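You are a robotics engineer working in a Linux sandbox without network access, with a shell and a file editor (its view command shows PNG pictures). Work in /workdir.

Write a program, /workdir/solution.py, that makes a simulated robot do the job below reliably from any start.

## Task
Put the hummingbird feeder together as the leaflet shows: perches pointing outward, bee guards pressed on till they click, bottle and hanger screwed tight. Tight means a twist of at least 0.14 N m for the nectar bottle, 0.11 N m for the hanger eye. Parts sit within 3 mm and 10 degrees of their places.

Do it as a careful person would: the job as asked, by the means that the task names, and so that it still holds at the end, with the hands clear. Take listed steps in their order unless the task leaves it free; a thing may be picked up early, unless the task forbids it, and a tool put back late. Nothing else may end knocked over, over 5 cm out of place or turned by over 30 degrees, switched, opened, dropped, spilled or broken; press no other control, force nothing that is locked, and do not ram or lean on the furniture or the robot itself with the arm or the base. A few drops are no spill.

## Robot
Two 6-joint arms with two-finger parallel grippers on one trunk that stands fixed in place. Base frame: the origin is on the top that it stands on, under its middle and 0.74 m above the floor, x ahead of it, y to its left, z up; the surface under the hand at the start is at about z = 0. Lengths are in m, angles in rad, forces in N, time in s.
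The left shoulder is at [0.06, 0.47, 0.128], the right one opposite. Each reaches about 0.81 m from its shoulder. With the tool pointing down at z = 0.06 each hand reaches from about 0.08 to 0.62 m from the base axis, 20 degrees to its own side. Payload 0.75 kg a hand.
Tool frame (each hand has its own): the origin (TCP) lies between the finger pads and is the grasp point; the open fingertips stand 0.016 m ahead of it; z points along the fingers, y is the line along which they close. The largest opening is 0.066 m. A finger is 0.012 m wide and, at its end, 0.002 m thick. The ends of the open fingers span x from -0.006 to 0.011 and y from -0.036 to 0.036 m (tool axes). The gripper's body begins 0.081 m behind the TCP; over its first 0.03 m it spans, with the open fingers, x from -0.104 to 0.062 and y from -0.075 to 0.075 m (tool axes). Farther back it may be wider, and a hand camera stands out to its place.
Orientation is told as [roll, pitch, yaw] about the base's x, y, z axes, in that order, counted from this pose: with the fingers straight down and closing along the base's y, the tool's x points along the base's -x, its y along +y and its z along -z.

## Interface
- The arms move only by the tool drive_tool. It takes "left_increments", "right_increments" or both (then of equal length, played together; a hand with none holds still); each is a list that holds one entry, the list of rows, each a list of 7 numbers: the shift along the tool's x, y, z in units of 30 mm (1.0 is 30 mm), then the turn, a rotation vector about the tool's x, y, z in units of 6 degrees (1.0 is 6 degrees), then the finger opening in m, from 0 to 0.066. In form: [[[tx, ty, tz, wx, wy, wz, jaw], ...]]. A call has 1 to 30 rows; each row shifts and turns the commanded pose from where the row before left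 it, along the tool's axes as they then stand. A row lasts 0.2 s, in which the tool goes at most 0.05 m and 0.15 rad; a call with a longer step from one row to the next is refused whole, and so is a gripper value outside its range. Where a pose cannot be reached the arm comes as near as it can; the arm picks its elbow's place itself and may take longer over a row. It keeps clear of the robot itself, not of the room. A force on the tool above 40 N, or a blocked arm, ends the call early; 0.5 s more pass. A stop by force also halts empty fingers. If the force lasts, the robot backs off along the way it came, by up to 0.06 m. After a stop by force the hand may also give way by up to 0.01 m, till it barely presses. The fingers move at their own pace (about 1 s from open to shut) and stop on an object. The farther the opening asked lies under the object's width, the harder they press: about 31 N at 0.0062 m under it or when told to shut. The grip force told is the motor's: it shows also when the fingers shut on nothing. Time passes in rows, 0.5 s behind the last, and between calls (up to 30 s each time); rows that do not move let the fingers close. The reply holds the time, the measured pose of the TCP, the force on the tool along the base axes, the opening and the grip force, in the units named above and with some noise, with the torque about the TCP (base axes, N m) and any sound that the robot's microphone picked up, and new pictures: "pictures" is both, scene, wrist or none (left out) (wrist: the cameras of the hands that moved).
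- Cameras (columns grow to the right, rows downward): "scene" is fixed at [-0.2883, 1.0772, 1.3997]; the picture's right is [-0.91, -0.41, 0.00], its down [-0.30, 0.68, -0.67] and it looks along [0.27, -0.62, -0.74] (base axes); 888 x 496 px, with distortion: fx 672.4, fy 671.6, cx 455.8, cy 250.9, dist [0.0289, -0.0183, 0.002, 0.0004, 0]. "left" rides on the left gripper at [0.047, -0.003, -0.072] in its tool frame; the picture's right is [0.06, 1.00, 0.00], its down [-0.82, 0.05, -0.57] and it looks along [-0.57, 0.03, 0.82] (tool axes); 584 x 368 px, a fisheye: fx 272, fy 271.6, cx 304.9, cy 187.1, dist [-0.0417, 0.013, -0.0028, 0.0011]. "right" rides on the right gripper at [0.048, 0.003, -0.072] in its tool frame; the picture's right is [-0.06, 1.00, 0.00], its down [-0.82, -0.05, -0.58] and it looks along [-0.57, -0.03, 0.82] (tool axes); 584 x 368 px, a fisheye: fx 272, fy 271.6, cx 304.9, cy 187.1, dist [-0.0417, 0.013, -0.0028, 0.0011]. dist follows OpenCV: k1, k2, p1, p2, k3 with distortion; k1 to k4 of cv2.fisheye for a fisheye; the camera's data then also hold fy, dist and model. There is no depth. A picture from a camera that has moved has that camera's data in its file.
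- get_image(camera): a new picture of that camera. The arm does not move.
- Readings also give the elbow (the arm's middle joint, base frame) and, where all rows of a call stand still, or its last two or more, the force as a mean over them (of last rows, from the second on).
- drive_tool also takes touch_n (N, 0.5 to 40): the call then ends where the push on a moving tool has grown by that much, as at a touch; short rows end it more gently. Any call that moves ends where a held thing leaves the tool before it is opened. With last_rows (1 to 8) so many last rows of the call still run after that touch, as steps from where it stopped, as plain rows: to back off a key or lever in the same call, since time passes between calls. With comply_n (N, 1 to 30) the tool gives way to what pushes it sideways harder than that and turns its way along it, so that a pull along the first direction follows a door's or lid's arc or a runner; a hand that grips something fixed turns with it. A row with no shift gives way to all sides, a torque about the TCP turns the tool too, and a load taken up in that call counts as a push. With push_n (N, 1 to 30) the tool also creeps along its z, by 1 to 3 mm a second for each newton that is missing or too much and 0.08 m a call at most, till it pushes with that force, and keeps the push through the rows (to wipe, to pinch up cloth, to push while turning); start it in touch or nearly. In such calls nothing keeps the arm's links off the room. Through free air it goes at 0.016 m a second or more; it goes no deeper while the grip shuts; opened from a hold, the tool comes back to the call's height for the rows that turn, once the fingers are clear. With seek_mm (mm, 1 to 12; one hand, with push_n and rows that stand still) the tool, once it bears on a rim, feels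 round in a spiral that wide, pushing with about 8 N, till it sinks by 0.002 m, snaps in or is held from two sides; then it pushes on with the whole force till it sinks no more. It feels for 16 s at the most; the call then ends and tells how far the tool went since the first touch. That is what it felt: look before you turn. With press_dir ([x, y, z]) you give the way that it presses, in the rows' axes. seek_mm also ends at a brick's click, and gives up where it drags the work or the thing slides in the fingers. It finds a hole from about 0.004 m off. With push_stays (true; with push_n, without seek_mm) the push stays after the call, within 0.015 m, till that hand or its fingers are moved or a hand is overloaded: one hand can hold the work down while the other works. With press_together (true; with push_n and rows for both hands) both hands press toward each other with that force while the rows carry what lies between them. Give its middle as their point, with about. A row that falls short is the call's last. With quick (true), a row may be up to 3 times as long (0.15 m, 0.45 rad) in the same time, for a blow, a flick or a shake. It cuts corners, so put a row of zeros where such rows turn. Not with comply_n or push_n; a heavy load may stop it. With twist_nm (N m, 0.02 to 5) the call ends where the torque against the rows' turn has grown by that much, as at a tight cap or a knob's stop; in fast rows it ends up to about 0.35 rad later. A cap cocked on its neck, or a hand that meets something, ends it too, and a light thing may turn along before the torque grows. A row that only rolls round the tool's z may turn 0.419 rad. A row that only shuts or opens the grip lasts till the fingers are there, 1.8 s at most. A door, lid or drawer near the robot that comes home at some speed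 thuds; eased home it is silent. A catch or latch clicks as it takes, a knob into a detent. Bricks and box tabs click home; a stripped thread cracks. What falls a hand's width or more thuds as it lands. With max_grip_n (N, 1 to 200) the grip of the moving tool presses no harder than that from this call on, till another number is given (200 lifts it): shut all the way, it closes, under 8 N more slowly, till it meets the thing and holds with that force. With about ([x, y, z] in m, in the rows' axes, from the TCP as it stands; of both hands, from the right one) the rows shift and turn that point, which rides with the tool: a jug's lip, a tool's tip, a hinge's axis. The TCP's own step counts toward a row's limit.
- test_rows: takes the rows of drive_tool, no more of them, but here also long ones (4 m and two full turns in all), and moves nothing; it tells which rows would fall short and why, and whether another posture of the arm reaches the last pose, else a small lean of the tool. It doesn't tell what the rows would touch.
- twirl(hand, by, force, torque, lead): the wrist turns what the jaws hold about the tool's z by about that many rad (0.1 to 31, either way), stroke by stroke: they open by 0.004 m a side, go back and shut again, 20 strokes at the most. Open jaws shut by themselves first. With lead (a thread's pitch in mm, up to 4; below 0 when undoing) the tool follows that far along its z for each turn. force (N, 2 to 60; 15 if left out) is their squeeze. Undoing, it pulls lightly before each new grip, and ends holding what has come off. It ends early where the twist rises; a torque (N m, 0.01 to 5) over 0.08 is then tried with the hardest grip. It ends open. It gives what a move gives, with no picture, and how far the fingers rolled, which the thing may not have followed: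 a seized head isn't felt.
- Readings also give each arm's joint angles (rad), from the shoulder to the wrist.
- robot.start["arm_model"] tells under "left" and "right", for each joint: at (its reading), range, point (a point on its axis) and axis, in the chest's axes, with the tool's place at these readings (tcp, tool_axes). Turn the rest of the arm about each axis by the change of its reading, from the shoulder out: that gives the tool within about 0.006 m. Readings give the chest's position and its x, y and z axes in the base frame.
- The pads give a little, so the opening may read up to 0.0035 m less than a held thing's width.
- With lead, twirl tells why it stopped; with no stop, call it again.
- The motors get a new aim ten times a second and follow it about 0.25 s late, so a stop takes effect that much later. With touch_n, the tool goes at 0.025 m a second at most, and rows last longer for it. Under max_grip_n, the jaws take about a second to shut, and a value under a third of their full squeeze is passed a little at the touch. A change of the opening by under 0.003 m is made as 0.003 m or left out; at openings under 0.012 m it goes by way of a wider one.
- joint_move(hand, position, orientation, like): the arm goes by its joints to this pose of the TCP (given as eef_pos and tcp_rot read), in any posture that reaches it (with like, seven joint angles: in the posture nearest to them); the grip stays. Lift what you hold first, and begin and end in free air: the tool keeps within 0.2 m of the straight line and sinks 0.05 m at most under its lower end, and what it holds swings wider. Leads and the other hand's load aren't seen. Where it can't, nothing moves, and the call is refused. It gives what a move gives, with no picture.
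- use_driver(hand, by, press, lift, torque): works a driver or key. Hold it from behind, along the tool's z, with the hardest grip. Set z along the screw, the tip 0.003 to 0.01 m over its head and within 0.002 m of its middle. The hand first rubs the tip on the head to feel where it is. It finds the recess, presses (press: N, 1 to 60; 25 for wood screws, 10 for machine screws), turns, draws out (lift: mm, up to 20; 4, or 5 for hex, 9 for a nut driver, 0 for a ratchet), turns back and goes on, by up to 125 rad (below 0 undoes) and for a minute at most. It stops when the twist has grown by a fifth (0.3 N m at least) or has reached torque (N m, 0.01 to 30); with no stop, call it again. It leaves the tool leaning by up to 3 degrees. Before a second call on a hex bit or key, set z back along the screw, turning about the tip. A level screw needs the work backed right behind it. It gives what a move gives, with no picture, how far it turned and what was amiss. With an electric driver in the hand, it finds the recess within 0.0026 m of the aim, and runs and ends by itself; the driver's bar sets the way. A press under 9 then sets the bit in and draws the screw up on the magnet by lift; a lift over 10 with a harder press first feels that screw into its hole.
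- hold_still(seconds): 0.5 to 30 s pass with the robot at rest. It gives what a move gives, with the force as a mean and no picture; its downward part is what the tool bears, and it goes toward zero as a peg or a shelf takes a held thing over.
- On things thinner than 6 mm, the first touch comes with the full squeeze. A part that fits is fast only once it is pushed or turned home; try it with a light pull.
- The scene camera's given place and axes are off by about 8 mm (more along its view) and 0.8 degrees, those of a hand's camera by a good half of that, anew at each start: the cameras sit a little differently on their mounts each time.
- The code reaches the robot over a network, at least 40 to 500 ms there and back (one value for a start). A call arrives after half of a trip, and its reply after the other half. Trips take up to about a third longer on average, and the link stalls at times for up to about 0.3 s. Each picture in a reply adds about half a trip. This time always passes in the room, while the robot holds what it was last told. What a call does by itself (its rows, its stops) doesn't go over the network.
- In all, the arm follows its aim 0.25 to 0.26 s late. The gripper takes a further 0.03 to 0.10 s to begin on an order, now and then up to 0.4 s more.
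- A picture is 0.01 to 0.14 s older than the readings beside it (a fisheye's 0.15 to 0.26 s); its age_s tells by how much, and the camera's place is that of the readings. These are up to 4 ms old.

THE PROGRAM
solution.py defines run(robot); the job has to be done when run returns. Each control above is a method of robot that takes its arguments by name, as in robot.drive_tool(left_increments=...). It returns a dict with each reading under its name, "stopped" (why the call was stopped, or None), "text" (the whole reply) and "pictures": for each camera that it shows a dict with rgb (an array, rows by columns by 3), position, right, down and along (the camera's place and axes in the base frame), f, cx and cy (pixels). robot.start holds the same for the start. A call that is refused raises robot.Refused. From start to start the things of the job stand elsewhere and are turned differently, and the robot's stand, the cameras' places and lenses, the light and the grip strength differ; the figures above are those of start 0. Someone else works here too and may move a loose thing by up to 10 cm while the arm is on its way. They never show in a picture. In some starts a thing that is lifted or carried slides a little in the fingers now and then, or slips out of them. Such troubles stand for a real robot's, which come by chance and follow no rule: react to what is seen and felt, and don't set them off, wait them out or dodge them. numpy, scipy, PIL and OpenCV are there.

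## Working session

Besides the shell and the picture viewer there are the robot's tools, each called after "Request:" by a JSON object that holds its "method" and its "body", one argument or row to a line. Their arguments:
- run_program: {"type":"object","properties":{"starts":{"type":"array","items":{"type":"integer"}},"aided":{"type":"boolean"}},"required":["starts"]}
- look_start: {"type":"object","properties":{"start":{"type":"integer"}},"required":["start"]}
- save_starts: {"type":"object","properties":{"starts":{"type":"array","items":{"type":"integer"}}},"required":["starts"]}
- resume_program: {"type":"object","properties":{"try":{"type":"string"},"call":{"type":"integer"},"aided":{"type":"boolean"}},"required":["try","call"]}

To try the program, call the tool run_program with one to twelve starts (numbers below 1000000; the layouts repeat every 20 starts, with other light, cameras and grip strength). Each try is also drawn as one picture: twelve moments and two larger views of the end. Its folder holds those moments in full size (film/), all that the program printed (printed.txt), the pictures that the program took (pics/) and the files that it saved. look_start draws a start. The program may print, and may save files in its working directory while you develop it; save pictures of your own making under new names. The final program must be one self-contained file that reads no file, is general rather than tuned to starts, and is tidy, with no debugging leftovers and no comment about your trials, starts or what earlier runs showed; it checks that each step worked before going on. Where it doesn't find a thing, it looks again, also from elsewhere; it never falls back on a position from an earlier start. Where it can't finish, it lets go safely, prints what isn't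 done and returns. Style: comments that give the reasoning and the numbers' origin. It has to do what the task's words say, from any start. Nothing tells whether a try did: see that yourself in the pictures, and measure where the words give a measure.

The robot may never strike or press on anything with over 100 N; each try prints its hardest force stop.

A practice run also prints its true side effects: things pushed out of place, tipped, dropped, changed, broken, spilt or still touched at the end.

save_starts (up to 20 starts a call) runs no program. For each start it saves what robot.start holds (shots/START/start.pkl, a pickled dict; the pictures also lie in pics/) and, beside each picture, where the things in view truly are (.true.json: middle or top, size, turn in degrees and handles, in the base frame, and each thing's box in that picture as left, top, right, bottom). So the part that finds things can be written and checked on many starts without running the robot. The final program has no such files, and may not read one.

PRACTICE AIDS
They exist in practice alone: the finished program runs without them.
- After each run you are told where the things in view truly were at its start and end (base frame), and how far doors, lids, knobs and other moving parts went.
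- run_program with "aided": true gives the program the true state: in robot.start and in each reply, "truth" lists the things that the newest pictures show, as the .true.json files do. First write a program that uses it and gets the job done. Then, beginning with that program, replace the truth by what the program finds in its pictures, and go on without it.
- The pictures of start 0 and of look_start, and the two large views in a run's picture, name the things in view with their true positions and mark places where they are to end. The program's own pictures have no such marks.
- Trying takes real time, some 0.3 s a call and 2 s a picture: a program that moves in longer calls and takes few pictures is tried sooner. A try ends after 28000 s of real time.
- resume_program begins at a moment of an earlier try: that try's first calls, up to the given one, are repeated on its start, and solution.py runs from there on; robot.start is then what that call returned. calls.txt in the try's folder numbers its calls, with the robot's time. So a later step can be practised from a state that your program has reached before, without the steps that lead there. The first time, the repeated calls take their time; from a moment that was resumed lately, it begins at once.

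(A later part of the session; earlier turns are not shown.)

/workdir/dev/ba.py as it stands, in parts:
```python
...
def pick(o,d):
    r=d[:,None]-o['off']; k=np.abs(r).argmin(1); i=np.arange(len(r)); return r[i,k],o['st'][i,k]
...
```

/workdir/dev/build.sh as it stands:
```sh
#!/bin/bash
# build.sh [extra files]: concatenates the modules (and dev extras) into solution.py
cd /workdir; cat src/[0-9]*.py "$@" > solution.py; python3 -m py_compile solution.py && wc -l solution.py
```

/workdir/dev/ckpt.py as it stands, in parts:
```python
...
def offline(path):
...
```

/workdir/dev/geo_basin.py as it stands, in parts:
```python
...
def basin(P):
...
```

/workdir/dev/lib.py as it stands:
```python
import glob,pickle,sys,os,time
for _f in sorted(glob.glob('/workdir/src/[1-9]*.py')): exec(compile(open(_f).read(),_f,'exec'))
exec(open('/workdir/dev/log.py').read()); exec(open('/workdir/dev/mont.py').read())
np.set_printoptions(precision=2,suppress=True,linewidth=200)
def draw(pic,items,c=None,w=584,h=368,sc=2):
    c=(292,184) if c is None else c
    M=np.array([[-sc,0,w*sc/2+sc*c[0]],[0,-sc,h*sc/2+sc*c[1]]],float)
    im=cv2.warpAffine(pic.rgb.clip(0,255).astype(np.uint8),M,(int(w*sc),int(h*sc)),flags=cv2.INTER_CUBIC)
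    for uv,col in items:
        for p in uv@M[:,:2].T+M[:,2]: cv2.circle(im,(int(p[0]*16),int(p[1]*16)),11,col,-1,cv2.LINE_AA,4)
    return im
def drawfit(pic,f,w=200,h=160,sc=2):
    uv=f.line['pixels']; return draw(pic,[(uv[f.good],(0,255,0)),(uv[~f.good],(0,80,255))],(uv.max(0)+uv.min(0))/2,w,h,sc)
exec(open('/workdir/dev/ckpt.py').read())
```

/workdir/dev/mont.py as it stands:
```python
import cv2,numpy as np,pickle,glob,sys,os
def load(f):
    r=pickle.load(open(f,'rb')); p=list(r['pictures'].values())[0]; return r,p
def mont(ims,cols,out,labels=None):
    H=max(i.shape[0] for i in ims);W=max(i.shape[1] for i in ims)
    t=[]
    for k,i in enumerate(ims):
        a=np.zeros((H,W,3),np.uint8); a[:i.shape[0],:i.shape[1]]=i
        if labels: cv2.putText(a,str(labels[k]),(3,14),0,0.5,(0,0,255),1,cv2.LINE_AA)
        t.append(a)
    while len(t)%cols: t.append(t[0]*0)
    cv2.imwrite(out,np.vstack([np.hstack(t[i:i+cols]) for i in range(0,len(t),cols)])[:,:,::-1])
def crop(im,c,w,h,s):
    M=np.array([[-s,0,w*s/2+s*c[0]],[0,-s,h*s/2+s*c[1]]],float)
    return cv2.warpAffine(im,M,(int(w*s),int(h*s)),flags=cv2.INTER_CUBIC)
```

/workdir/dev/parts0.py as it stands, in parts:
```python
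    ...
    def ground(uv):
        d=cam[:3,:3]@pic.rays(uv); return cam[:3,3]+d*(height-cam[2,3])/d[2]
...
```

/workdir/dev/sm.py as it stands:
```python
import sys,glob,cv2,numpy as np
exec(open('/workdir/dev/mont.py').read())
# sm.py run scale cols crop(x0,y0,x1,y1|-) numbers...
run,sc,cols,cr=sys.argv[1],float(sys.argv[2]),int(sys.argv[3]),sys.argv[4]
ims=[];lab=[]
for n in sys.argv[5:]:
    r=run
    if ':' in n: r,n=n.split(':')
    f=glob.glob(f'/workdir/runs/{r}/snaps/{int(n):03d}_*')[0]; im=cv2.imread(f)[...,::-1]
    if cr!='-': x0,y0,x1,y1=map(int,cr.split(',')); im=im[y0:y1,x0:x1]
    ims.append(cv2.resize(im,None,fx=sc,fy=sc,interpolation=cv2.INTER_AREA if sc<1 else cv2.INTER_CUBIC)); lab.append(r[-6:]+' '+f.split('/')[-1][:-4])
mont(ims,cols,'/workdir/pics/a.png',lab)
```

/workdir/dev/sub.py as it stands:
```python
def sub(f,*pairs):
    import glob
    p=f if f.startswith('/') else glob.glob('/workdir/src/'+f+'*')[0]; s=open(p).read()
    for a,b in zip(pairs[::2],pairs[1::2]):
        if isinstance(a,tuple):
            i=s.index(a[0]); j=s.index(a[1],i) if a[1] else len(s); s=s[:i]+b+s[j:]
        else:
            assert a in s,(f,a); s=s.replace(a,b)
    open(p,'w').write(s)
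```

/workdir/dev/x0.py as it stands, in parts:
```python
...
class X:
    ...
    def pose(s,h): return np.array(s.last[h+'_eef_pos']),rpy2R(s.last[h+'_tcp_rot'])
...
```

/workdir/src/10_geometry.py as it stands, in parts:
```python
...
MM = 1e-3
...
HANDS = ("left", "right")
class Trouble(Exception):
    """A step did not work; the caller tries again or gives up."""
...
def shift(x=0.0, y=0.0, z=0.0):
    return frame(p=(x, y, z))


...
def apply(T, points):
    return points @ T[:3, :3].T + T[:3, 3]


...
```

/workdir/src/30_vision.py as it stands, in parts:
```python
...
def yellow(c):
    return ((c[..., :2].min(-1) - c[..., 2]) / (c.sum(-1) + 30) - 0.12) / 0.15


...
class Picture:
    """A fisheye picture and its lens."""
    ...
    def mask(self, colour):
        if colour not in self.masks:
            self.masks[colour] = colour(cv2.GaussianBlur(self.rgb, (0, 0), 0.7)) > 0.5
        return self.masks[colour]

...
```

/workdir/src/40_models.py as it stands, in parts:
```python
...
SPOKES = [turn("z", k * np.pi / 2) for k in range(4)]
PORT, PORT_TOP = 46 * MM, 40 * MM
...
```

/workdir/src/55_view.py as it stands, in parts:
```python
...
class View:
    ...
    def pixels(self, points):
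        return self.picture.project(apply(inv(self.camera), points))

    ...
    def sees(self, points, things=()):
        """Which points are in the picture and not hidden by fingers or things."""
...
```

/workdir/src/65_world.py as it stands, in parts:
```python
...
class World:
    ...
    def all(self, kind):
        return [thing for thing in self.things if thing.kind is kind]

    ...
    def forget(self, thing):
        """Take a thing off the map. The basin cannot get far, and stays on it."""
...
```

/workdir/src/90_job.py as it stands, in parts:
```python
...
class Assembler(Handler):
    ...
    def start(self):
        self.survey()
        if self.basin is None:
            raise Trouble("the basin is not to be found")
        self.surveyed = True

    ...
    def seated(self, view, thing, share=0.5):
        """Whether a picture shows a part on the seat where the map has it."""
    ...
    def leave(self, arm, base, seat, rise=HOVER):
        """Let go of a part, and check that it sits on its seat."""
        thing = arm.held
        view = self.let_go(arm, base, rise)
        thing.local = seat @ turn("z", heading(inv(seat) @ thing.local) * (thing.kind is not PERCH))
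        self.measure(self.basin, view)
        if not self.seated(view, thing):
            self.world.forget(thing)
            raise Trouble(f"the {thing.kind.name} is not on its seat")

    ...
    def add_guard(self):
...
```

View /workdir/pics/a.png

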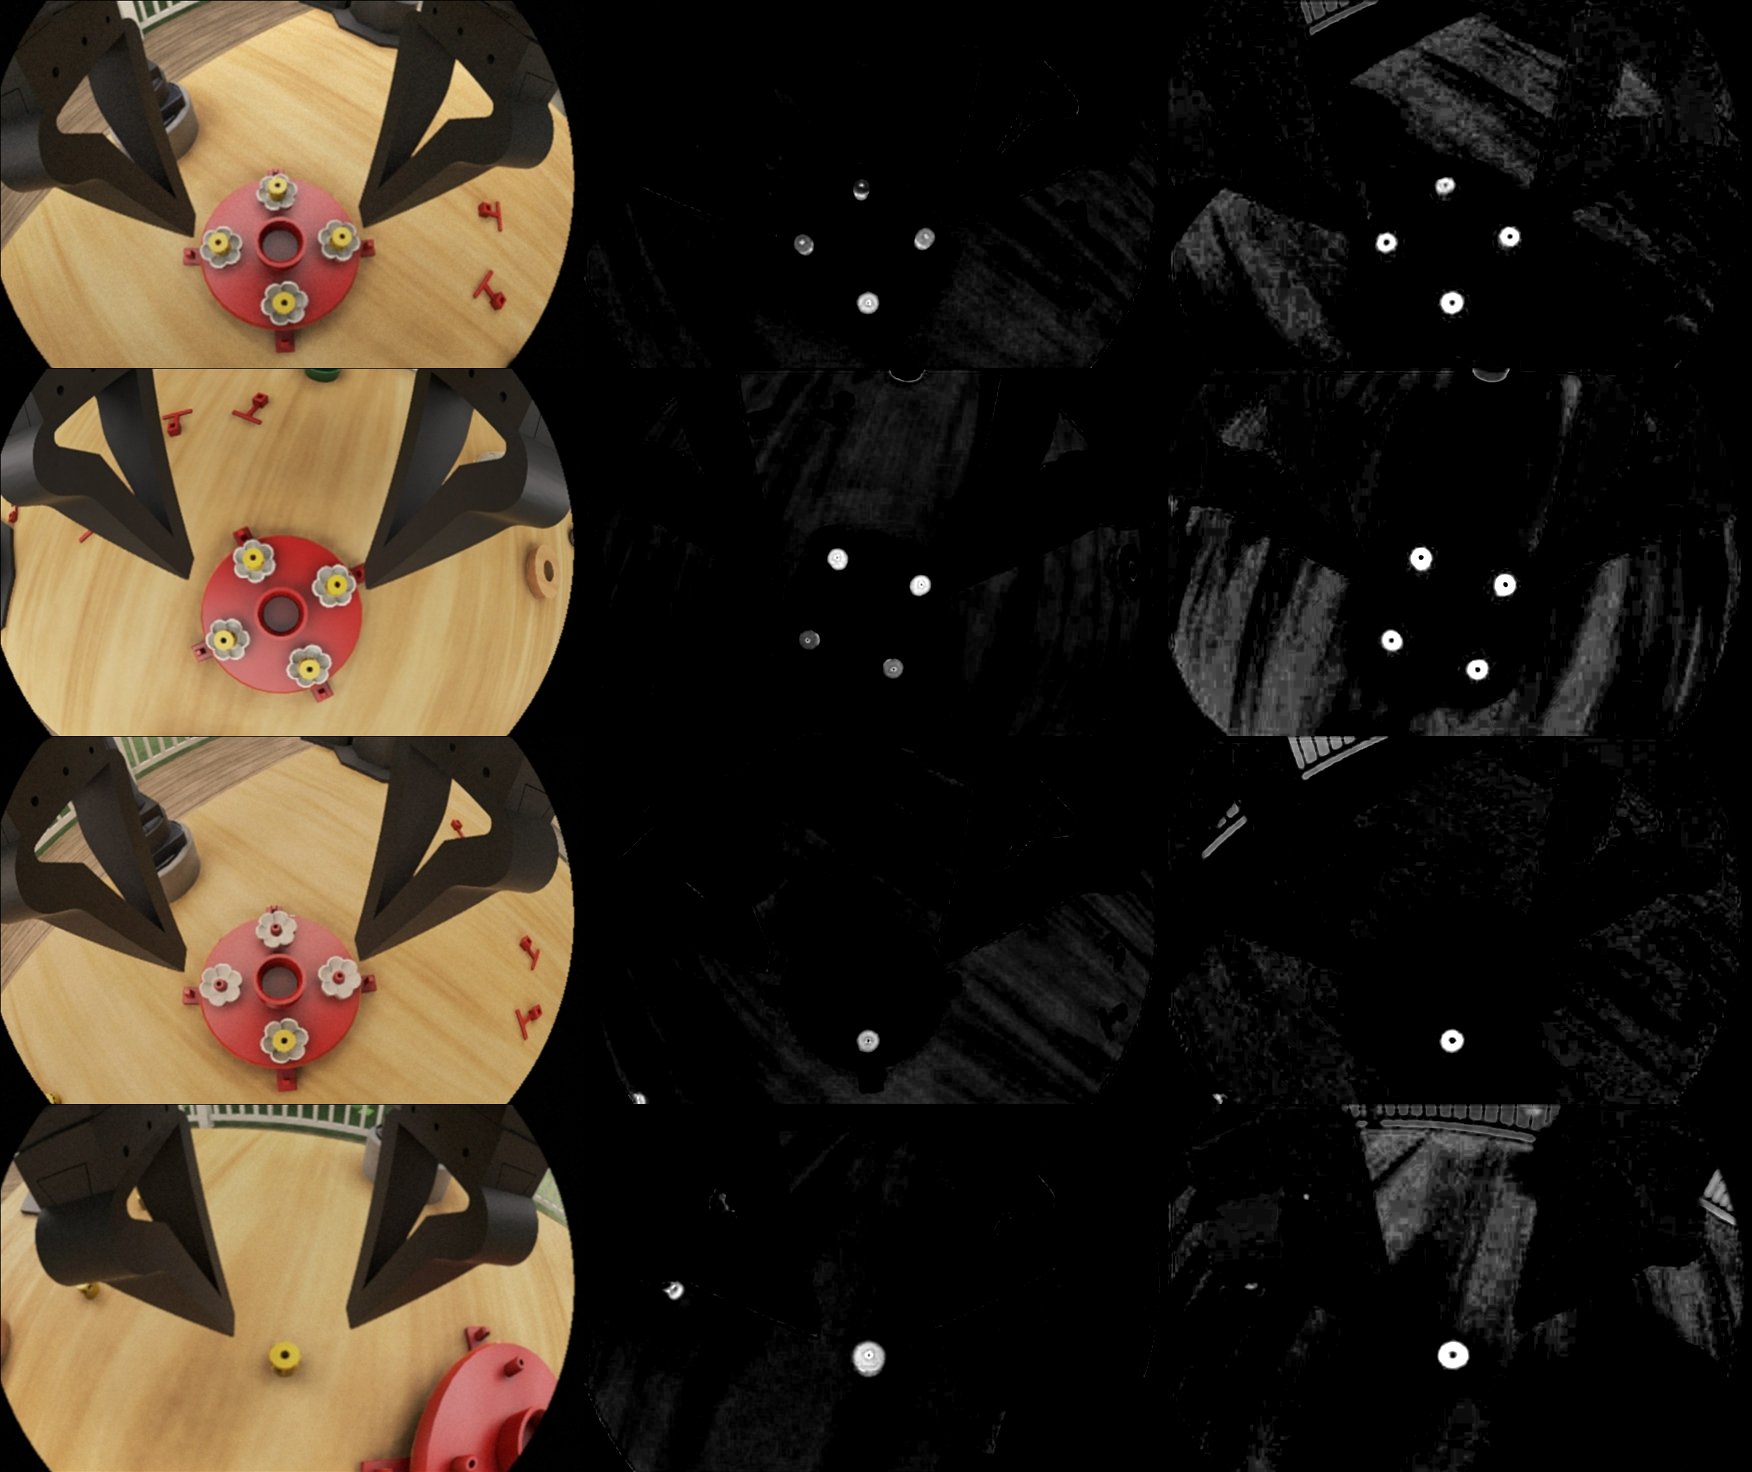

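```bash
cd /workdir && python3 - <<'E'
exec(open('/workdir/dev/lib.py').read())
def hue(c,k):
    r,g,b=np.moveaxis(c,-1,0); return (g-b)-k*(r-b)
# guards in glare: raw pictures kept in checkpoints
for f in ('runs/026_start47/t419.pkl','runs/026_start40/t283.pkl')+tuple(sorted(glob.glob('runs/026_start*/s*add_guard.pkl'))[::4]):
    D=pickle.load(open(f,'rb')); S=offline(f); v=S.view
    c=cv2.GaussianBlur(v.picture.rgb,(0,0),.7); out=[]
    for sp in SPOKES:
        P=apply(S.basin.pose@sp@shift(PORT,0,.0482),5.2*MM*np.array([(np.cos(a),np.sin(a),0) for a in np.arange(8)*np.pi/4]))
        if v.sees(P).all():
            col=np.median(v.picture.pick(c,v.pixels(P)),0)
            if col[1]-col[2]>40: out.append('%s s%.2f h%.0f'%(col.round(),yellow(col),hue(col,.66)))
    m=cv2.erode(v.picture.mask(wood).astype(np.uint8)*(v.ground(np.stack(np.meshgrid(np.arange(584),np.arange(368)),-1),0)[...,0]>0),np.ones((25,25)))>0
    print(f[14:16],out,'wood',np.percentile(hue(c,.66)[m],[50,99,99.99]).round())
for n in range(20):
    st=pickle.load(open(f'shots/{n}/start.pkl','rb')); o=[]
    for h in HANDS:
        p=Picture(st['pictures'][h]); c=cv2.GaussianBlur(p.rgb,(0,0),.7); m=cv2.erode(p.mask(wood).astype(np.uint8),np.ones((15,15)))>0
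        o.append(np.percentile(hue(c,.66)[m],[99,99.99]).round())
    print(*o,end='; ')
E
```

```text
47 ['[188. 156.  45.] s0.98 h17', '[208. 185. 102.] s0.26 h14'] wood [-3.  2.  3.]
40 ['[206. 178.  86.] s0.43 h13'] wood [-4. -2. -1.]
40 ['[208. 181.  64.] s0.82 h22'] wood [-3. -1.  0.]
41 ['[210. 185.  66.] s0.81 h24'] wood [-4.  3.  4.]
43 ['[221. 202. 134.] s-0.02 h11', '[205. 182.  69.] s0.75 h23'] wood [-3.  3.  4.]
44 ['[201. 186.  52.] s1.11 h36'] wood [-4.  7. 10.]
47 ['[207. 181.  67.] s0.77 h21', '[197. 164.  40.] s1.11 h20'] wood [-4.  2.  4.]
52 ['[204. 180.  62.] s0.86 h25'] wood [-4.  2.  4.]
53 ['[205. 184.  77.] s0.64 h22'] wood [-3.  4.  6.]
58 ['[210. 190.  66.] s0.86 h29', '[208. 185.  50.] s1.10 h31'] wood [-4.  4.  5.]
[2. 5.] [4. 6.]; [4. 6.] [3. 4.]; [4. 5.] [4. 5.]; [3. 4.] [3. 6.]; [0. 2.] [4. 6.]; [2. 4.] [4. 5.]; [3. 5.] [3. 4.]; [2. 5.] [4. 5.]; [4. 5.] [4. 7.]; [3. 5.] [3. 5.]; [4. 7.] [5. 8.]; [4. 5.] [5. 7.]; [3. 4.] [3. 4.]; [4. 6.] [3. 4.]; [3. 6.] [5. 6.]; [0. 1.] [-1. -1.]; [3. 5.] [5. 7.]; [4. 5.] [4. 5.]; [5. 6.] [5. 7.]; [2. 4.] [3. 5.]; 
```

```bash
cd /workdir && python3 - <<'E'
exec(open('/workdir/dev/sub.py').read())
sub('30','''    return ((c[..., :2].min(-1) - c[..., 2]) / (c.sum(-1) + 30) - 0.12) / 0.15
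''','''    """Deeper than the wood or, where glare makes it as pale, less orange."""
    r, g, b = np.moveaxis(c, -1, 0)
    return np.maximum(((np.minimum(r, g) - b) / (r + g + b + 30) - 0.12) / 0.15,
                      np.minimum((g - b - 0.66 * (r - b)) / 18, (r - b - 30) / 50))
''')
sub('90','''        if not self.seated(view, thing):
            self.world.forget(thing)
            raise Trouble(f"the {thing.kind.name} is not on its seat")''','''        if not (thing.fast or self.seated(view, thing)):
            self.world.forget(thing)
            raise Trouble(f"the {thing.kind.name} is not on its seat")''')
E
grep -h -B4 -A1 "TROUBLE no way" runs/026_start52/log.txt | cut -c1-150; grep -h -B4 "^STOP" runs/026_start53/log.txt runs/026_start40/log.txt | cut -c1-330 | head -40
```

```text
  seated perch share 0.74 0.83 n 107 [-0.207  0.38  -0.267] [-0.1  7.9  0. ] 86
SAVED s421_add_perch 1014.0
STEP add_perch 1014.0
hover perch left cost 3.1 q [ 0.35 -0.49  2.62 -0.18  1.07  2.01] True 87
TROUBLE no way to take the perch 1024.2
SAVED t423 1024.2
--
  seated perch share 0.90 0.90 n 98 [ 0.215  0.239 -0.719] [-0.2  6.1  0.2] 98
SAVED s462_add_perch 1121.4
STEP add_perch 1121.4
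hover perch left cost 3.1 q [ 0.35 -0.49  2.62 -0.18  1.08  2.02] True 99
TROUBLE no way to take the perch 1129.5
SAVED t464 1129.5
--
  seated perch share 0.84 0.78 n 116 [-0.501 -0.12  -1.837] [-0.1  3.9  0.1] 110
SAVED s498_add_perch 1214.1
STEP add_perch 1214.1
hover perch left cost 3.2 q [ 0.35 -0.49  2.62 -0.18  1.08  2.02] True 111
TROUBLE no way to take the perch 1223.6
SAVED t500 1223.6
  seated bee guard share 0.96 0.63 n 25 [-0.049  0.278  0.134] [-1.9 -3.2 -1.5] 84
SAVED s410_add_guard 915.2
STEP add_perch 915.2
   text: 920.8 left hand out of reach, approached as far as the arm can: row 14 (row 14: the arm would meet the robot's body; short by 0.006 m and 0.0 rad)
STOP left None left hand out of reach, approached as far as the arm can: row 14 (row 14: the arm would meet the robot's body; short by 0.006 m and 0.0 rad)
--
  seated perch share 0.77 0.71 n 116 [-0.166  0.216 -0.214] [-2.1  7.2  0.3] 93
SAVED s442_add_perch 986.8
STEP add_perch 986.8
   text: 992.6 left hand out of reach, approached as far as the arm can: row 15 (row 15: the arm would meet the robot's body; short by 0.003 m and 0.0 rad)
STOP left None left hand out of reach, approached as far as the arm can: row 15 (row 15: the arm would meet the robot's body; short by 0.003 m and 0.0 rad)
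--
SAVED s511_add_perch 1134.1
STEP add_perch 1134.1
hover perch left cost 5.3 q [ 0.64 -0.08  2.46 -0.34  1.4  -0.36] True 115
   text: 1144.3 left hand out of reach, approached as far as the arm can: row 1 (row 1: the arm would meet the robot's body; short by 0.005 m and 0.0 rad)
STOP left None left hand out of reach, approached as far as the arm can: row 1 (row 1: the arm would meet the robot's body; short by 0.005 m and 0.0 rad)
--
  see nectar bottle share 0.41 0.24 n 28 tries 8 z 26.8 tilt [-0.  0.] d [ 1.4  3.9 -0. ] 153
TROUBLE the nectar bottle is not where it was 1610.0
SAVED t727 1610.0
   text: 1612.9 stops so far: 1, the hardest at 40 N | stopped in row 5 (right hand): the force on the tool passed its limit at 40 N (the readings are from after the stop); the commanded pose is now the measured one
STOP right stopped in row 5 (right hand): the force on the tool passed its limit at 40 N (the readings are from after the stop); the commanded pose is now the measured one stops so far: 1, the hardest at 40 N | stopped in row 5 (right hand): the force on the tool passed its limit at 40 N (the readings are from after the stop); t
   text: 1613.8 stops so far: 1, the hardest at 40 N
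   text: 1615.2 stops so far: 2, the hardest at 45 N | stopped in row 5 (right hand): the force on the tool passed its limit at 45 N (the readings are from after the stop); the commanded pose is now the measured one
STOP right stopped in row 5 (right hand): the force on the tool passed its limit at 45 N (the readings are from after the stop); the commanded pose is now the measured one stops so far: 2, the hardest at 45 N | stopped in row 5 (right hand): the force on the tool passed its limit at 45 N (the readings are from after the stop); t
   text: 1616.1 stops so far: 2, the hardest at 45 N
   text: 1617.5 stops so far: 3, the hardest at 45 N | stopped in row 5 (right hand): the force on the tool passed its limit at 44 N (the readings are from after the stop); the commanded pose is now the measured one
STOP right stopped in row 5 (right hand): the force on the tool passed its limit at 44 N (the readings are from after the stop); the commanded pose is now the measured one stops so far: 3, the hardest at 45 N | stopped in row 5 (right hand): the force on the tool passed its limit at 44 N (the readings are from after the stop); t
--
  seated ant moat share 0.91 0.93 n 111 [ 0.442 -0.995 -2.015] [-0.   0.  -0.5] 133
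SAVED s632_add_moat 1443.5
STEP add_eye 1443.5
   text: 1456.0 right hand out of reach, approached as far as the arm can: row 13 (row 13: the arm would meet the robot's body; short by 0.006 m and 0.0 rad)
STOP right None right hand out of reach, approached as far as the arm can: row 13 (row 13: the arm would meet the robot's body; short by 0.006 m and 0.0 rad)
```

```bash
cd /workdir && grep -h "^site" runs/026_start53/log.txt; awk '/STEP add_bottle/{p=1} /TROUBLE the nectar bottle is not/{p=0} p' runs/026_start53/log.txt | grep -v "roll" | cut -c1-150 | sed 's/^ *//' | head -120; python3 -c "
import pickle
o=pickle.load(open('/workdir/runs/023_start33/probe.pkl','rb'))
print([x[3] for x in o if 'body' in x[3]][3])"
```

```text
site [ 0.21 -0.01] ['bee guard', 'bee guard']
STEP add_bottle 1242.2
see basin share 0.93 0.80 n 185 tries 1 z 1.2 tilt [11.  3.] d [-0.1 -1.5  1.9] 130
hover nectar bottle right cost 5.0 q [ 0.25  0.67  1.23 -0.17  1.9  -0.27] True 131
at grip share 0.84 off [0.7   0.651 0.352] lag [0.663 0.347 0.639] z -0.4 132
grip 0.0543 27.1
held bare stays 0.61 -> 0.91 share 0.82 0.90 n 188   d [0.1 0.6 0.1] [-0.2  0.3 -0.2] TRUE d [-5. -4.  1.] tilt 88/88 133
held stays 0.88 TRUE d [-2. -0.  0.] tilt 1/1
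line up [ 2.847 -0.365 20.636]
held stays 0.86 TRUE d [-2. -1.  1.] tilt 1/1
line up [ 1.043  0.311 12.301]
held stays 0.86 TRUE d [-1. -1.  0.] tilt 1/1
line up [ 0.534  0.084 10.473]
down [-0.363  1.214  0.404] [2.6, 0.7, 2.8]
down [ 0.075  1.411 -1.237] [2.3, 1.2, 3.8]
SAVED s588_add_bottle 1304.1
STEP tighten_bottle 1304.1
see nectar bottle share 0.96 0.66 n 160 tries 1 z 40.4 tilt [  3. -13.] d [-0.7  0.7  0.4] 134
see nectar bottle share 0.91 0.51 n 216 tries 1 z 40.3 tilt [10. 15.] d [ 0.6 -0.  -0.1] 135
regrip 0.056 29.3 [  2.126   0.622 133.292]
reached 0.00
see nectar bottle share 0.91 0.40 n 223 tries 1 z 37.1 tilt [16.  2.] d [-0.6 -0.9  0.5] 136
regrip 0.0564 30.2 [  2.277  -0.147 129.477]
reached 0.00
see nectar bottle share 0.94 0.57 n 221 tries 1 z 33.5 tilt [ 13. -12.] d [ 0.8 -0.8 -0.3] 137
regrip 0.056 28.5 [  1.687   0.403 133.523]
reached 0.47
see nectar bottle share 0.89 0.65 n 160 tries 1 z 31.8 tilt [ 4. -2.] d [ 0.1 -0.4  0.3] 138
tight at [ 0.     0.    31.827]
SAVED s650_tighten_bottle 1428.1
STEP add_moat 1428.1
hover ant moat right cost 0.2 q [ 0.74  0.15  1.92  0.01  1.07 -0.57] True 139
at grip share 1.00 off [-0.006 -0.173  1.338] lag [-0.204  0.264  1.07 ] z -1.1 140
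grip 0.0528 27.9
held bare stays 0.96 -> 0.98 share 0.98 0.85 n 187   d [0.1 0.2 0. ] [-0.1  0.1 -0.2] TRUE d [-3. -3.  1.] tilt 0/0 141
see nectar bottle share 0.84 0.33 n 53 tries 6 z 25.3 tilt [4. 3.] d [-0.5 -0.7 -6.7] 142
held stays 0.98 TRUE d [-1.  0.  0.] tilt 1/0
line up [ 6.843 36.789 58.02 ]
held stays 0.96 TRUE d [-1. -0.  0.] tilt 0/0
line up [-0.375 -0.213 38.391]
down [-0.006 -0.374 28.57 ] [4.1, 10.4, 3.0]
down [-0.838  1.464  6.797] [3.2, 8.4, 7.7]
BLOCKED
see nectar bottle share 0.94 0.30 n 58 tries 6 z 24.7 tilt [4. 5.] d [-2.  -0.9 -0.7] 143
held stays 0.95 TRUE d [-1. -0.  0.] tilt 1/1
line up [ 9.987 33.849 50.084]
held stays 0.91 TRUE d [-1. -0. -0.] tilt 1/0
line up [ 0.13   0.417 38.257]
down [ 0.245 -0.413 28.906] [5.1, 10.8, 2.9]
down [-0.354  0.825  7.317] [3.2, 6.8, 8.6]
BLOCKED
see nectar bottle share 0.97 0.50 n 61 tries 6 z 25.1 tilt [8. 6.] d [-2.4 -1.   0.4] 144
held stays 0.96 TRUE d [-0. -0. -0.] tilt 1/1
line up [10.175 34.008 48.72 ]
held stays 0.96 TRUE d [-1. -0. -0.] tilt 1/0
line up [-0.29  -0.157 38.108]
down [-1.022  0.86  27.581] [4.7, 11.8, 1.9]
down [-0.973  1.048  6.99 ] [1.6, 6.8, 7.8]
BLOCKED
see nectar bottle share 0.89 0.42 n 57 tries 4 z 24.4 tilt [3. 4.] d [-2.9  0.7 -0.7] 145
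held stays 0.96 TRUE d [-0. -1.  1.] tilt 1/1
line up [ 9.262 34.149 49.707]
held stays 0.95 TRUE d [-0. -1.  1.] tilt 1/0
line up [-0.205  0.158 38.684]
down [-0.018  0.272 28.631] [4.0, 10.8, 3.3]
down [-0.414  0.578  7.901] [3.7, 5.0, 6.3]
BLOCKED
see nectar bottle share 0.91 0.38 n 58 tries 4 z 24.9 tilt [3. 5.] d [-2.8 -0.9  0.5] 146
held stays 0.95 TRUE d [-0. -1.  0.] tilt 1/0
line up [ 9.85  32.459 50.895]
held stays 0.97 TRUE d [-1.  0.  1.] tilt 1/1
line up [-0.527 -0.362 39.43 ]
down [ 0.715  0.403 29.922] [3.8, 9.9, 2.6]
down [-0.272  0.34   7.674] [3.8, 6.3, 7.6]
BLOCKED
TROUBLE the ant moat does not go on 1549.8
SAVED t703 1549.8
held bare stays 0.98 -> 0.93 share 0.93 0.86 n 176   d [ 0.1  0.  -0.1] [-0.2  0.5 -0.6] TRUE d [-1. -3.  1.] tilt 1/1 147
put [-1.355  1.484  0.127]
left at True [-1.259 -0.09  -0.93 ] 148
review right True [190.193 -26.882   1.968] 149
STEP add_moat 1572.3
hover ant moat right cost 0.2 q [ 0.94  0.7   1.04  0.    1.41 -1.68] True 150
at grip share 0.86 off [-1.328 -0.027  0.518] lag [0.765 0.18  1.039] z -0.4 151
grip 0.0534 31.7
held bare stays 0.65 -> 0.88 share 0.88 0.93 n 178   d [-0.2  0.2  0.5] [-0.  -0.  -0.1] TRUE d [-1. -3.  1.] tilt 0/0 152
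see nectar bottle share 0.41 0.24 n 28 tries 8 z 26.8 tilt [-0.  0.] d [ 1.4  3.9 -0. ] 153
left hand would fall short: row 5 (row 5: the arm would meet the robot's body; short by 0.078 m and 0.07 rad; another posture of the arm reaches the last pose)
```

```bash
cd /workdir && for r in runs/026*; do awk '/STEP add_moat/{p=1} /STEP add_eye/{p=0} p' $r/log.txt | grep -E "see nectar|down" | head -3 | cut -c1-110| sed "s/^/${r: -2}/"; done; python3 dev/sm.py 026_start53 1 3 300,250,900,736 138 142 153 && echo ok
```

```text
40  see nectar bottle share 0.91 0.78 n 72 tries 1 z 33.0 tilt [5. 1.] d [-0.5 -0.5  1. ] 131
40  down [-0.386 -0.016 27.047] [4.3, 10.8, 2.8]
40  down [-1.235  0.315 -0.577] [1.3, 2.1, 5.6]
41  see nectar bottle share 0.74 0.68 n 48 tries 8 z 32.4 tilt [-0.  1.] d [-0.2 -0.4  0.4] 147
41  down [-0.185 -0.114 26.994] [0.8, 2.6, -0.6]
41  down [ 0.042  0.65  -0.898] [3.1, 12.0, 4.1]
43  see nectar bottle share 0.83 0.65 n 63 tries 1 z 33.1 tilt [2. 2.] d [ 0.1 -0.1  1.1] 133
43  down [-1.396  0.528 30.174] [3.8, 12.2, 4.7]
43  down [-1.34   0.016 -0.527] [3.4, 8.0, 3.2]
44  see nectar bottle share 0.79 0.85 n 48 tries 1 z 32.5 tilt [-1.  2.] d [0.2 0.4 0.5] 120
44  down [-0.332 -0.31  28.209] [4.4, 12.9, 5.0]
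44  down [-0.958  0.866  0.113] [3.5, 12.6, 3.7]
52  see nectar bottle share 0.76 0.69 n 56 tries 8 z 32.2 tilt [-2.  0.] d [-1.  -0.6  0.2] 139
52  down [-0.407 -0.055 26.98 ] [3.7, 12.4, 4.1]
52  down [-0.288  0.327 -0.549] [4.3, 10.8, 3.1]
53  see nectar bottle share 0.84 0.33 n 53 tries 6 z 25.3 tilt [4. 3.] d [-0.5 -0.7 -6.7] 142
53  down [-0.006 -0.374 28.57 ] [4.1, 10.4, 3.0]
53  down [-0.838  1.464  6.797] [3.2, 8.4, 7.7]
58  see nectar bottle share 0.75 0.72 n 47 tries 8 z 33.2 tilt [ 2. -1.] d [-0.8  0.8  1.2] 153
58  down [ 0.481  0.121 29.322] [4.0, 11.1, 4.0]
58  down [ 0.391 -0.176 -0.385] [3.7, 11.6, 3.7]
ok
```

View /workdir/pics/a.png

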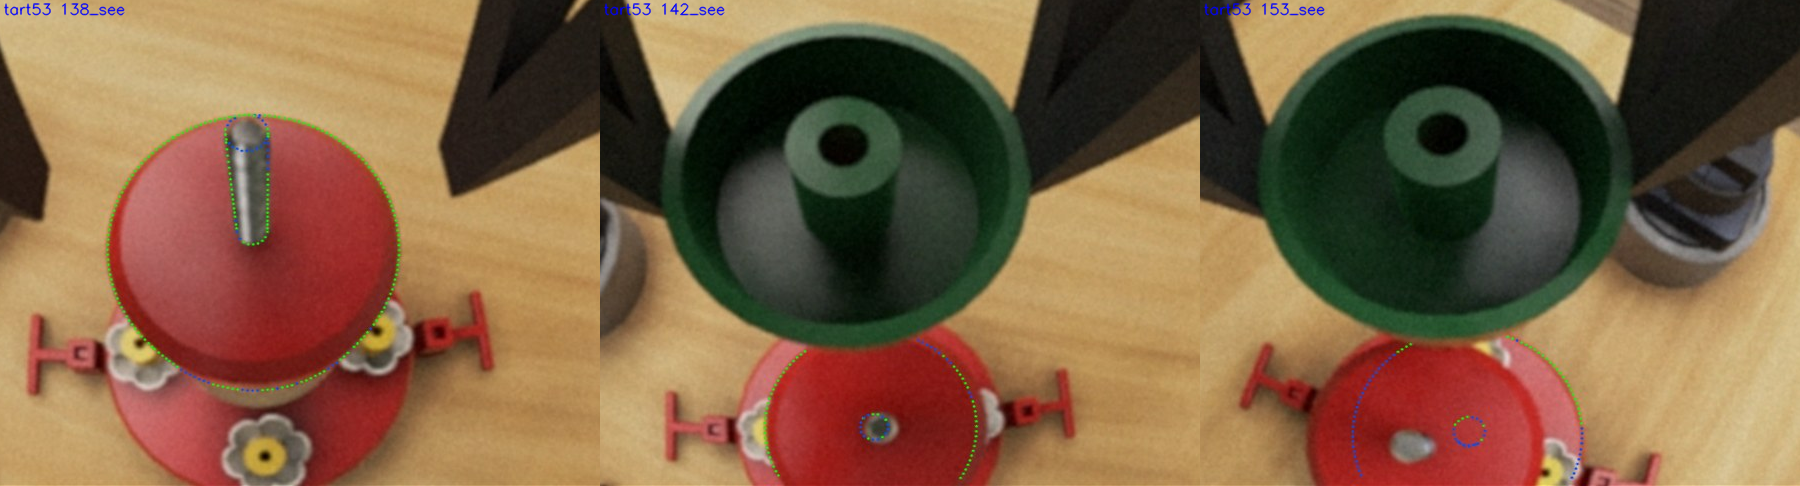

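```bash
cd /workdir && grep -h -B7 -A9 "TROUBLE the nectar bottle cannot" runs/026_start58/log.txt | cut -c1-150; grep -h "hover nectar" runs/026*/log.txt | cut -c1-100
```

```text
STEP add_bottle 1149.1
  see basin share 0.89 0.77 n 161 tries 1 z 0.3 tilt [-13.  -6.] d [-0.1  0.2 -1.2] 125
hover nectar bottle right cost 4.9 q [ 0.39  0.73  0.96 -0.01  1.47 -0.94] False 126
hover nectar bottle right cost 4.8 q [ 0.39  0.73  0.96 -0.01  1.47 -0.94] False 127
hover nectar bottle right cost 4.8 q [ 0.39  0.73  0.96 -0.01  1.47 -0.94] False 128
hover nectar bottle right cost 4.8 q [ 0.39  0.73  0.96 -0.01  1.47 -0.94] False 129
hover nectar bottle right cost 4.8 q [ 0.39  0.73  0.96 -0.01  1.47 -0.94] False 130
TROUBLE the nectar bottle cannot be made out 1172.4
SAVED t524 1172.4
  seated nectar bottle share 0.00 0.00 n 0 [-0.  0. -0.] [0. 0. 0.] 131
review right True [206.843  -9.186   0.527] 132
  seated nectar bottle share 0.07 0.14 n 16 [-0.904 -2.319 -1.014] [-6.1 -2.9  0.9] 133
review left True [205.974  -9.649   1.725] 134
  seated nectar bottle share 0.12 0.18 n 28 [ 0.194  0.012 -1.746] [ 1.6  1.7 -3.1] 135
search right [ 0.56 -0.28] 7985 17
STEP add_bottle 1203.7
  see basin share 0.96 0.84 n 173 tries 1 z 0.9 tilt [-11.  -2.] d [ 0.8  0.2 -0.8] 136
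hover nectar bottle right cost 5.4 q [0.35 0.78 0.99 0.26 1.91 0.46] True 120
hover nectar bottle right cost 4.7 q [0.61 0.36 1.76 0.38 1.59 0.53] True 135
hover nectar bottle right cost 4.9 q [ 1.5   0.17  2.11 -0.86  1.13 -0.99] True 122
hover nectar bottle right cost 6.7 q [ 0.29 -0.05  2.39 -1.15  0.61 -1.34] True 108
hover nectar bottle right cost 4.7 q [ 0.57  0.55  1.28  0.01  1.31 -0.6 ] True 82
hover nectar bottle right cost 5.8 q [0.35 0.8  0.91 0.16 1.91 0.35] True 126
hover nectar bottle right cost 5.0 q [ 0.25  0.67  1.23 -0.17  1.9  -0.27] True 131
hover nectar bottle right cost 4.9 q [ 0.39  0.73  0.96 -0.01  1.47 -0.94] False 126
hover nectar bottle right cost 4.8 q [ 0.39  0.73  0.96 -0.01  1.47 -0.94] False 127
hover nectar bottle right cost 4.8 q [ 0.39  0.73  0.96 -0.01  1.47 -0.94] False 128
hover nectar bottle right cost 4.8 q [ 0.39  0.73  0.96 -0.01  1.47 -0.94] False 129
hover nectar bottle right cost 4.8 q [ 0.39  0.73  0.96 -0.01  1.47 -0.94] False 130
hover nectar bottle right cost 5.1 q [ 0.37  0.7   1.01  0.04  1.41 -1.04] True 137
hover nectar bottle right cost 4.5 q [-0.18  0.59  1.45  0.6   1.68  0.76] True 142
```

```bash
cd /workdir && python3 dev/sm.py 026_start58 0.5 3 - 126 137 026_start44:82 && echo ok
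```

```text
ok
```

View /workdir/pics/a.png

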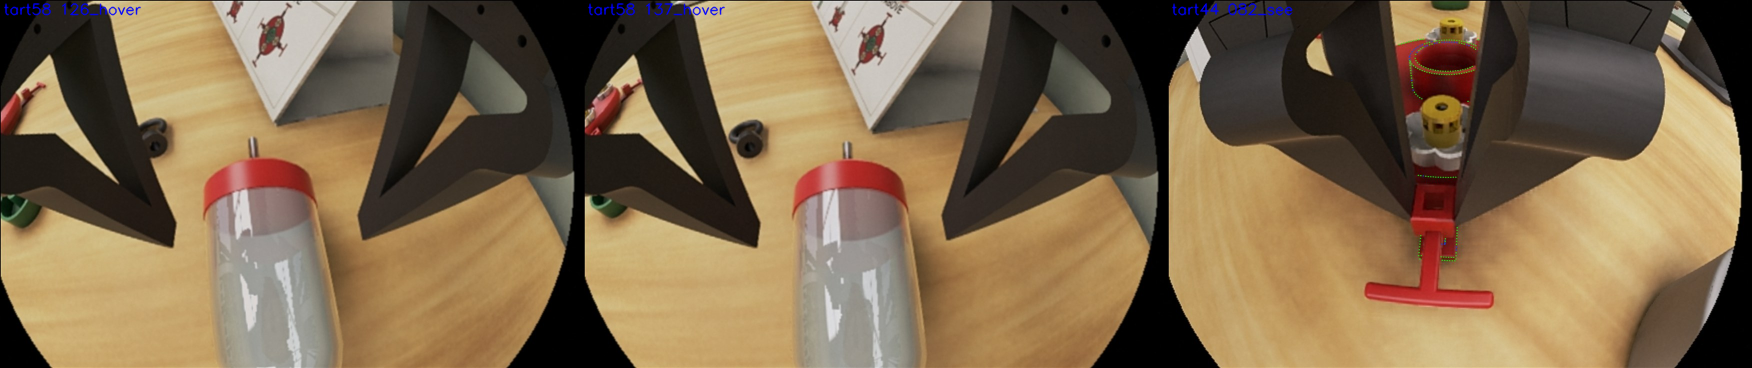

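```bash
cd /workdir
tail -42 runs/026_start43/calls.txt | cut -c1-110 | head -32; cat > dev/x2.py <<'E'

def run(robot):
    def show(r): print(r["time_s"], [(t["name"][-5:], (np.array(t["centre"]) * 1e3).round().tolist(), t["yaw"], t["tilt"]) for t in r["truth"] if "perch" in t["name"] or "basin" in t["name"]], r["right_joint angles"][-1])
    show(robot.drive_tool(left_increments=[[[0, 0, 0, 0, 0, 0, 0.066]]], pictures="scene"))
E
dev/build.sh dev/log.py dev/ckpt.py dev/x2.py
```

```text
837 1891.7 s drive_tool
838 1892.6 s joint_move
839 1899.3 s drive_tool
840 1900.6 s drive_tool
841 1903.5 s drive_tool
842 1905.4 s drive_tool
843 1906.7 s drive_tool
844 1908.8 s drive_tool
845 1910.9 s drive_tool
846 1912.9 s drive_tool
847 1915.0 s drive_tool
848 1917.1 s drive_tool
849 1918.0 s drive_tool
850 1919.5 s drive_tool
851 1920.7 s drive_tool
852 1921.6 s drive_tool
853 1924.1 s drive_tool
854 1925.0 s joint_move
855 1931.7 s drive_tool
856 1933.0 s drive_tool
857 1935.9 s drive_tool
858 1938.3 s drive_tool
859 1940.8 s drive_tool
860 1942.7 s drive_tool
861 1944.0 s drive_tool
862 1946.0 s drive_tool
863 1948.1 s drive_tool
864 1949.4 s drive_tool
865 1950.7 s drive_tool
866 1952.0 s drive_tool
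867 1952.8 s drive_tool
868 1954.3 s drive_tool
2330 solution.py
```

Request:
{"method": "resume_program", "body": {
  "try": "026_start43",
  "call": 862,
  "aided": true
}}

```text
start 43: the program ran to its end; ended at 1947 s after 1 calls; force stops 0; side effects: feeder hanger is still touched; picture: runs/027_start43/film.png
truly, at the start (base frame, m): feeder basin middle [0.4, -0.017, 0.023], turned -60.0 degrees; feeder flower middle [0.163, 0.347, 0.005], turned -106.0 degrees; feeder perch middle [0.279, 0.271, 0.007], turned 69.0 degrees; feeder flower middle [0.241, 0.117, 0.005], turned 150.0 degrees; feeder perch middle [0.505, 0.347, 0.007], turned 87.0 degrees; feeder flower middle [0.356, 0.337, 0.005], turned 54.0 degrees; feeder perch middle [0.379, 0.241, 0.007], turned 11.0 degrees; feeder flower middle [0.423, 0.311, 0.005], turned -34.0 degrees; feeder perch middle [0.427, 0.149, 0.007], turned 55.0 degrees; ant moat middle [0.425, -0.355, 0.012], turned -97.0 degrees; bee guard middle [0.463, -0.165, 0.008], turned 74.0 degrees; bee guard middle [0.346, -0.259, 0.008], turned -55.0 degrees; bee guard middle [0.373, -0.189, 0.008], turned 141.0 degrees; bee guard middle [0.526, -0.189, 0.008], turned -7.0 degrees; nectar bottle middle [0.234, -0.156, 0.028], turned 75.0 degrees; hanger eye middle [0.458, -0.268, 0.007], turned -9.0 degrees
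truly, at the end (base frame, m): feeder basin middle [0.181, -0.012, 0.023], turned -74.0 degrees; feeder flower middle [0.168, 0.032, 0.033], turned -145.0 degrees; feeder perch middle [0.173, 0.096, 0.007], turned 127.0 degrees; feeder flower middle [0.136, -0.025, 0.033], turned 126.0 degrees; feeder perch middle [0.269, 0.013, 0.011], turned 16.0 degrees; feeder flower middle [0.225, 0.001, 0.033], turned -35.0 degrees; feeder perch middle [0.092, -0.037, 0.011], turned -164.0 degrees; feeder flower middle [0.193, -0.056, 0.033], turned 175.0 degrees; feeder perch middle [0.206, -0.101, 0.011], turned -74.0 degrees; ant moat middle [0.181, -0.012, 0.174], turned -37.0 degrees; bee guard middle [0.168, 0.032, 0.041], turned 79.0 degrees; bee guard middle [0.137, -0.025, 0.041], turned -48.0 degrees; bee guard middle [0.194, -0.056, 0.041], turned 145.0 degrees; nectar bottle middle [0.181, -0.012, 0.114], turned -25.0 degrees; hanger eye middle [0.181, -0.012, 0.208], turned -121.0 degrees; bottle drying block middle [0.33, -0.335, 0.011], turned -90.0 degrees
1947.3 [('basin', [181.0, -12.0, 23.0], -74.0, 0), ('perch', [173.0, 96.0, 7.0], 127.0, 0), ('perch', [269.0, 13.0, 11.0], 16.0, 7), ('perch', [92.0, -37.0, 11.0], -164.0, 7), ('perch', [206.0, -101.0, 11.0], -74.0, 7)] 0.274
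```

```bash
cd /workdir; ls runs/027_start43 runs/027_start43/film; ls runs/027_start43/pics | wc -l; python3 -c "
import cv2
im=cv2.imread('runs/026_start43/film.png'); print(im.shape)"
```

```text
runs/027_start43:
calls.txt
film
film.png
log.txt
pics
printed.txt
solution.py

runs/027_start43/film:
00_0s.png
01_52s.png
02_105s.png
03_191s.png
04_309s.png
05_479s.png
06_736s.png
07_911s.png
08_1124s.png
09_1385s.png
10_1710s.png
11_1947s.png
2
(1000, 1280, 3)
```

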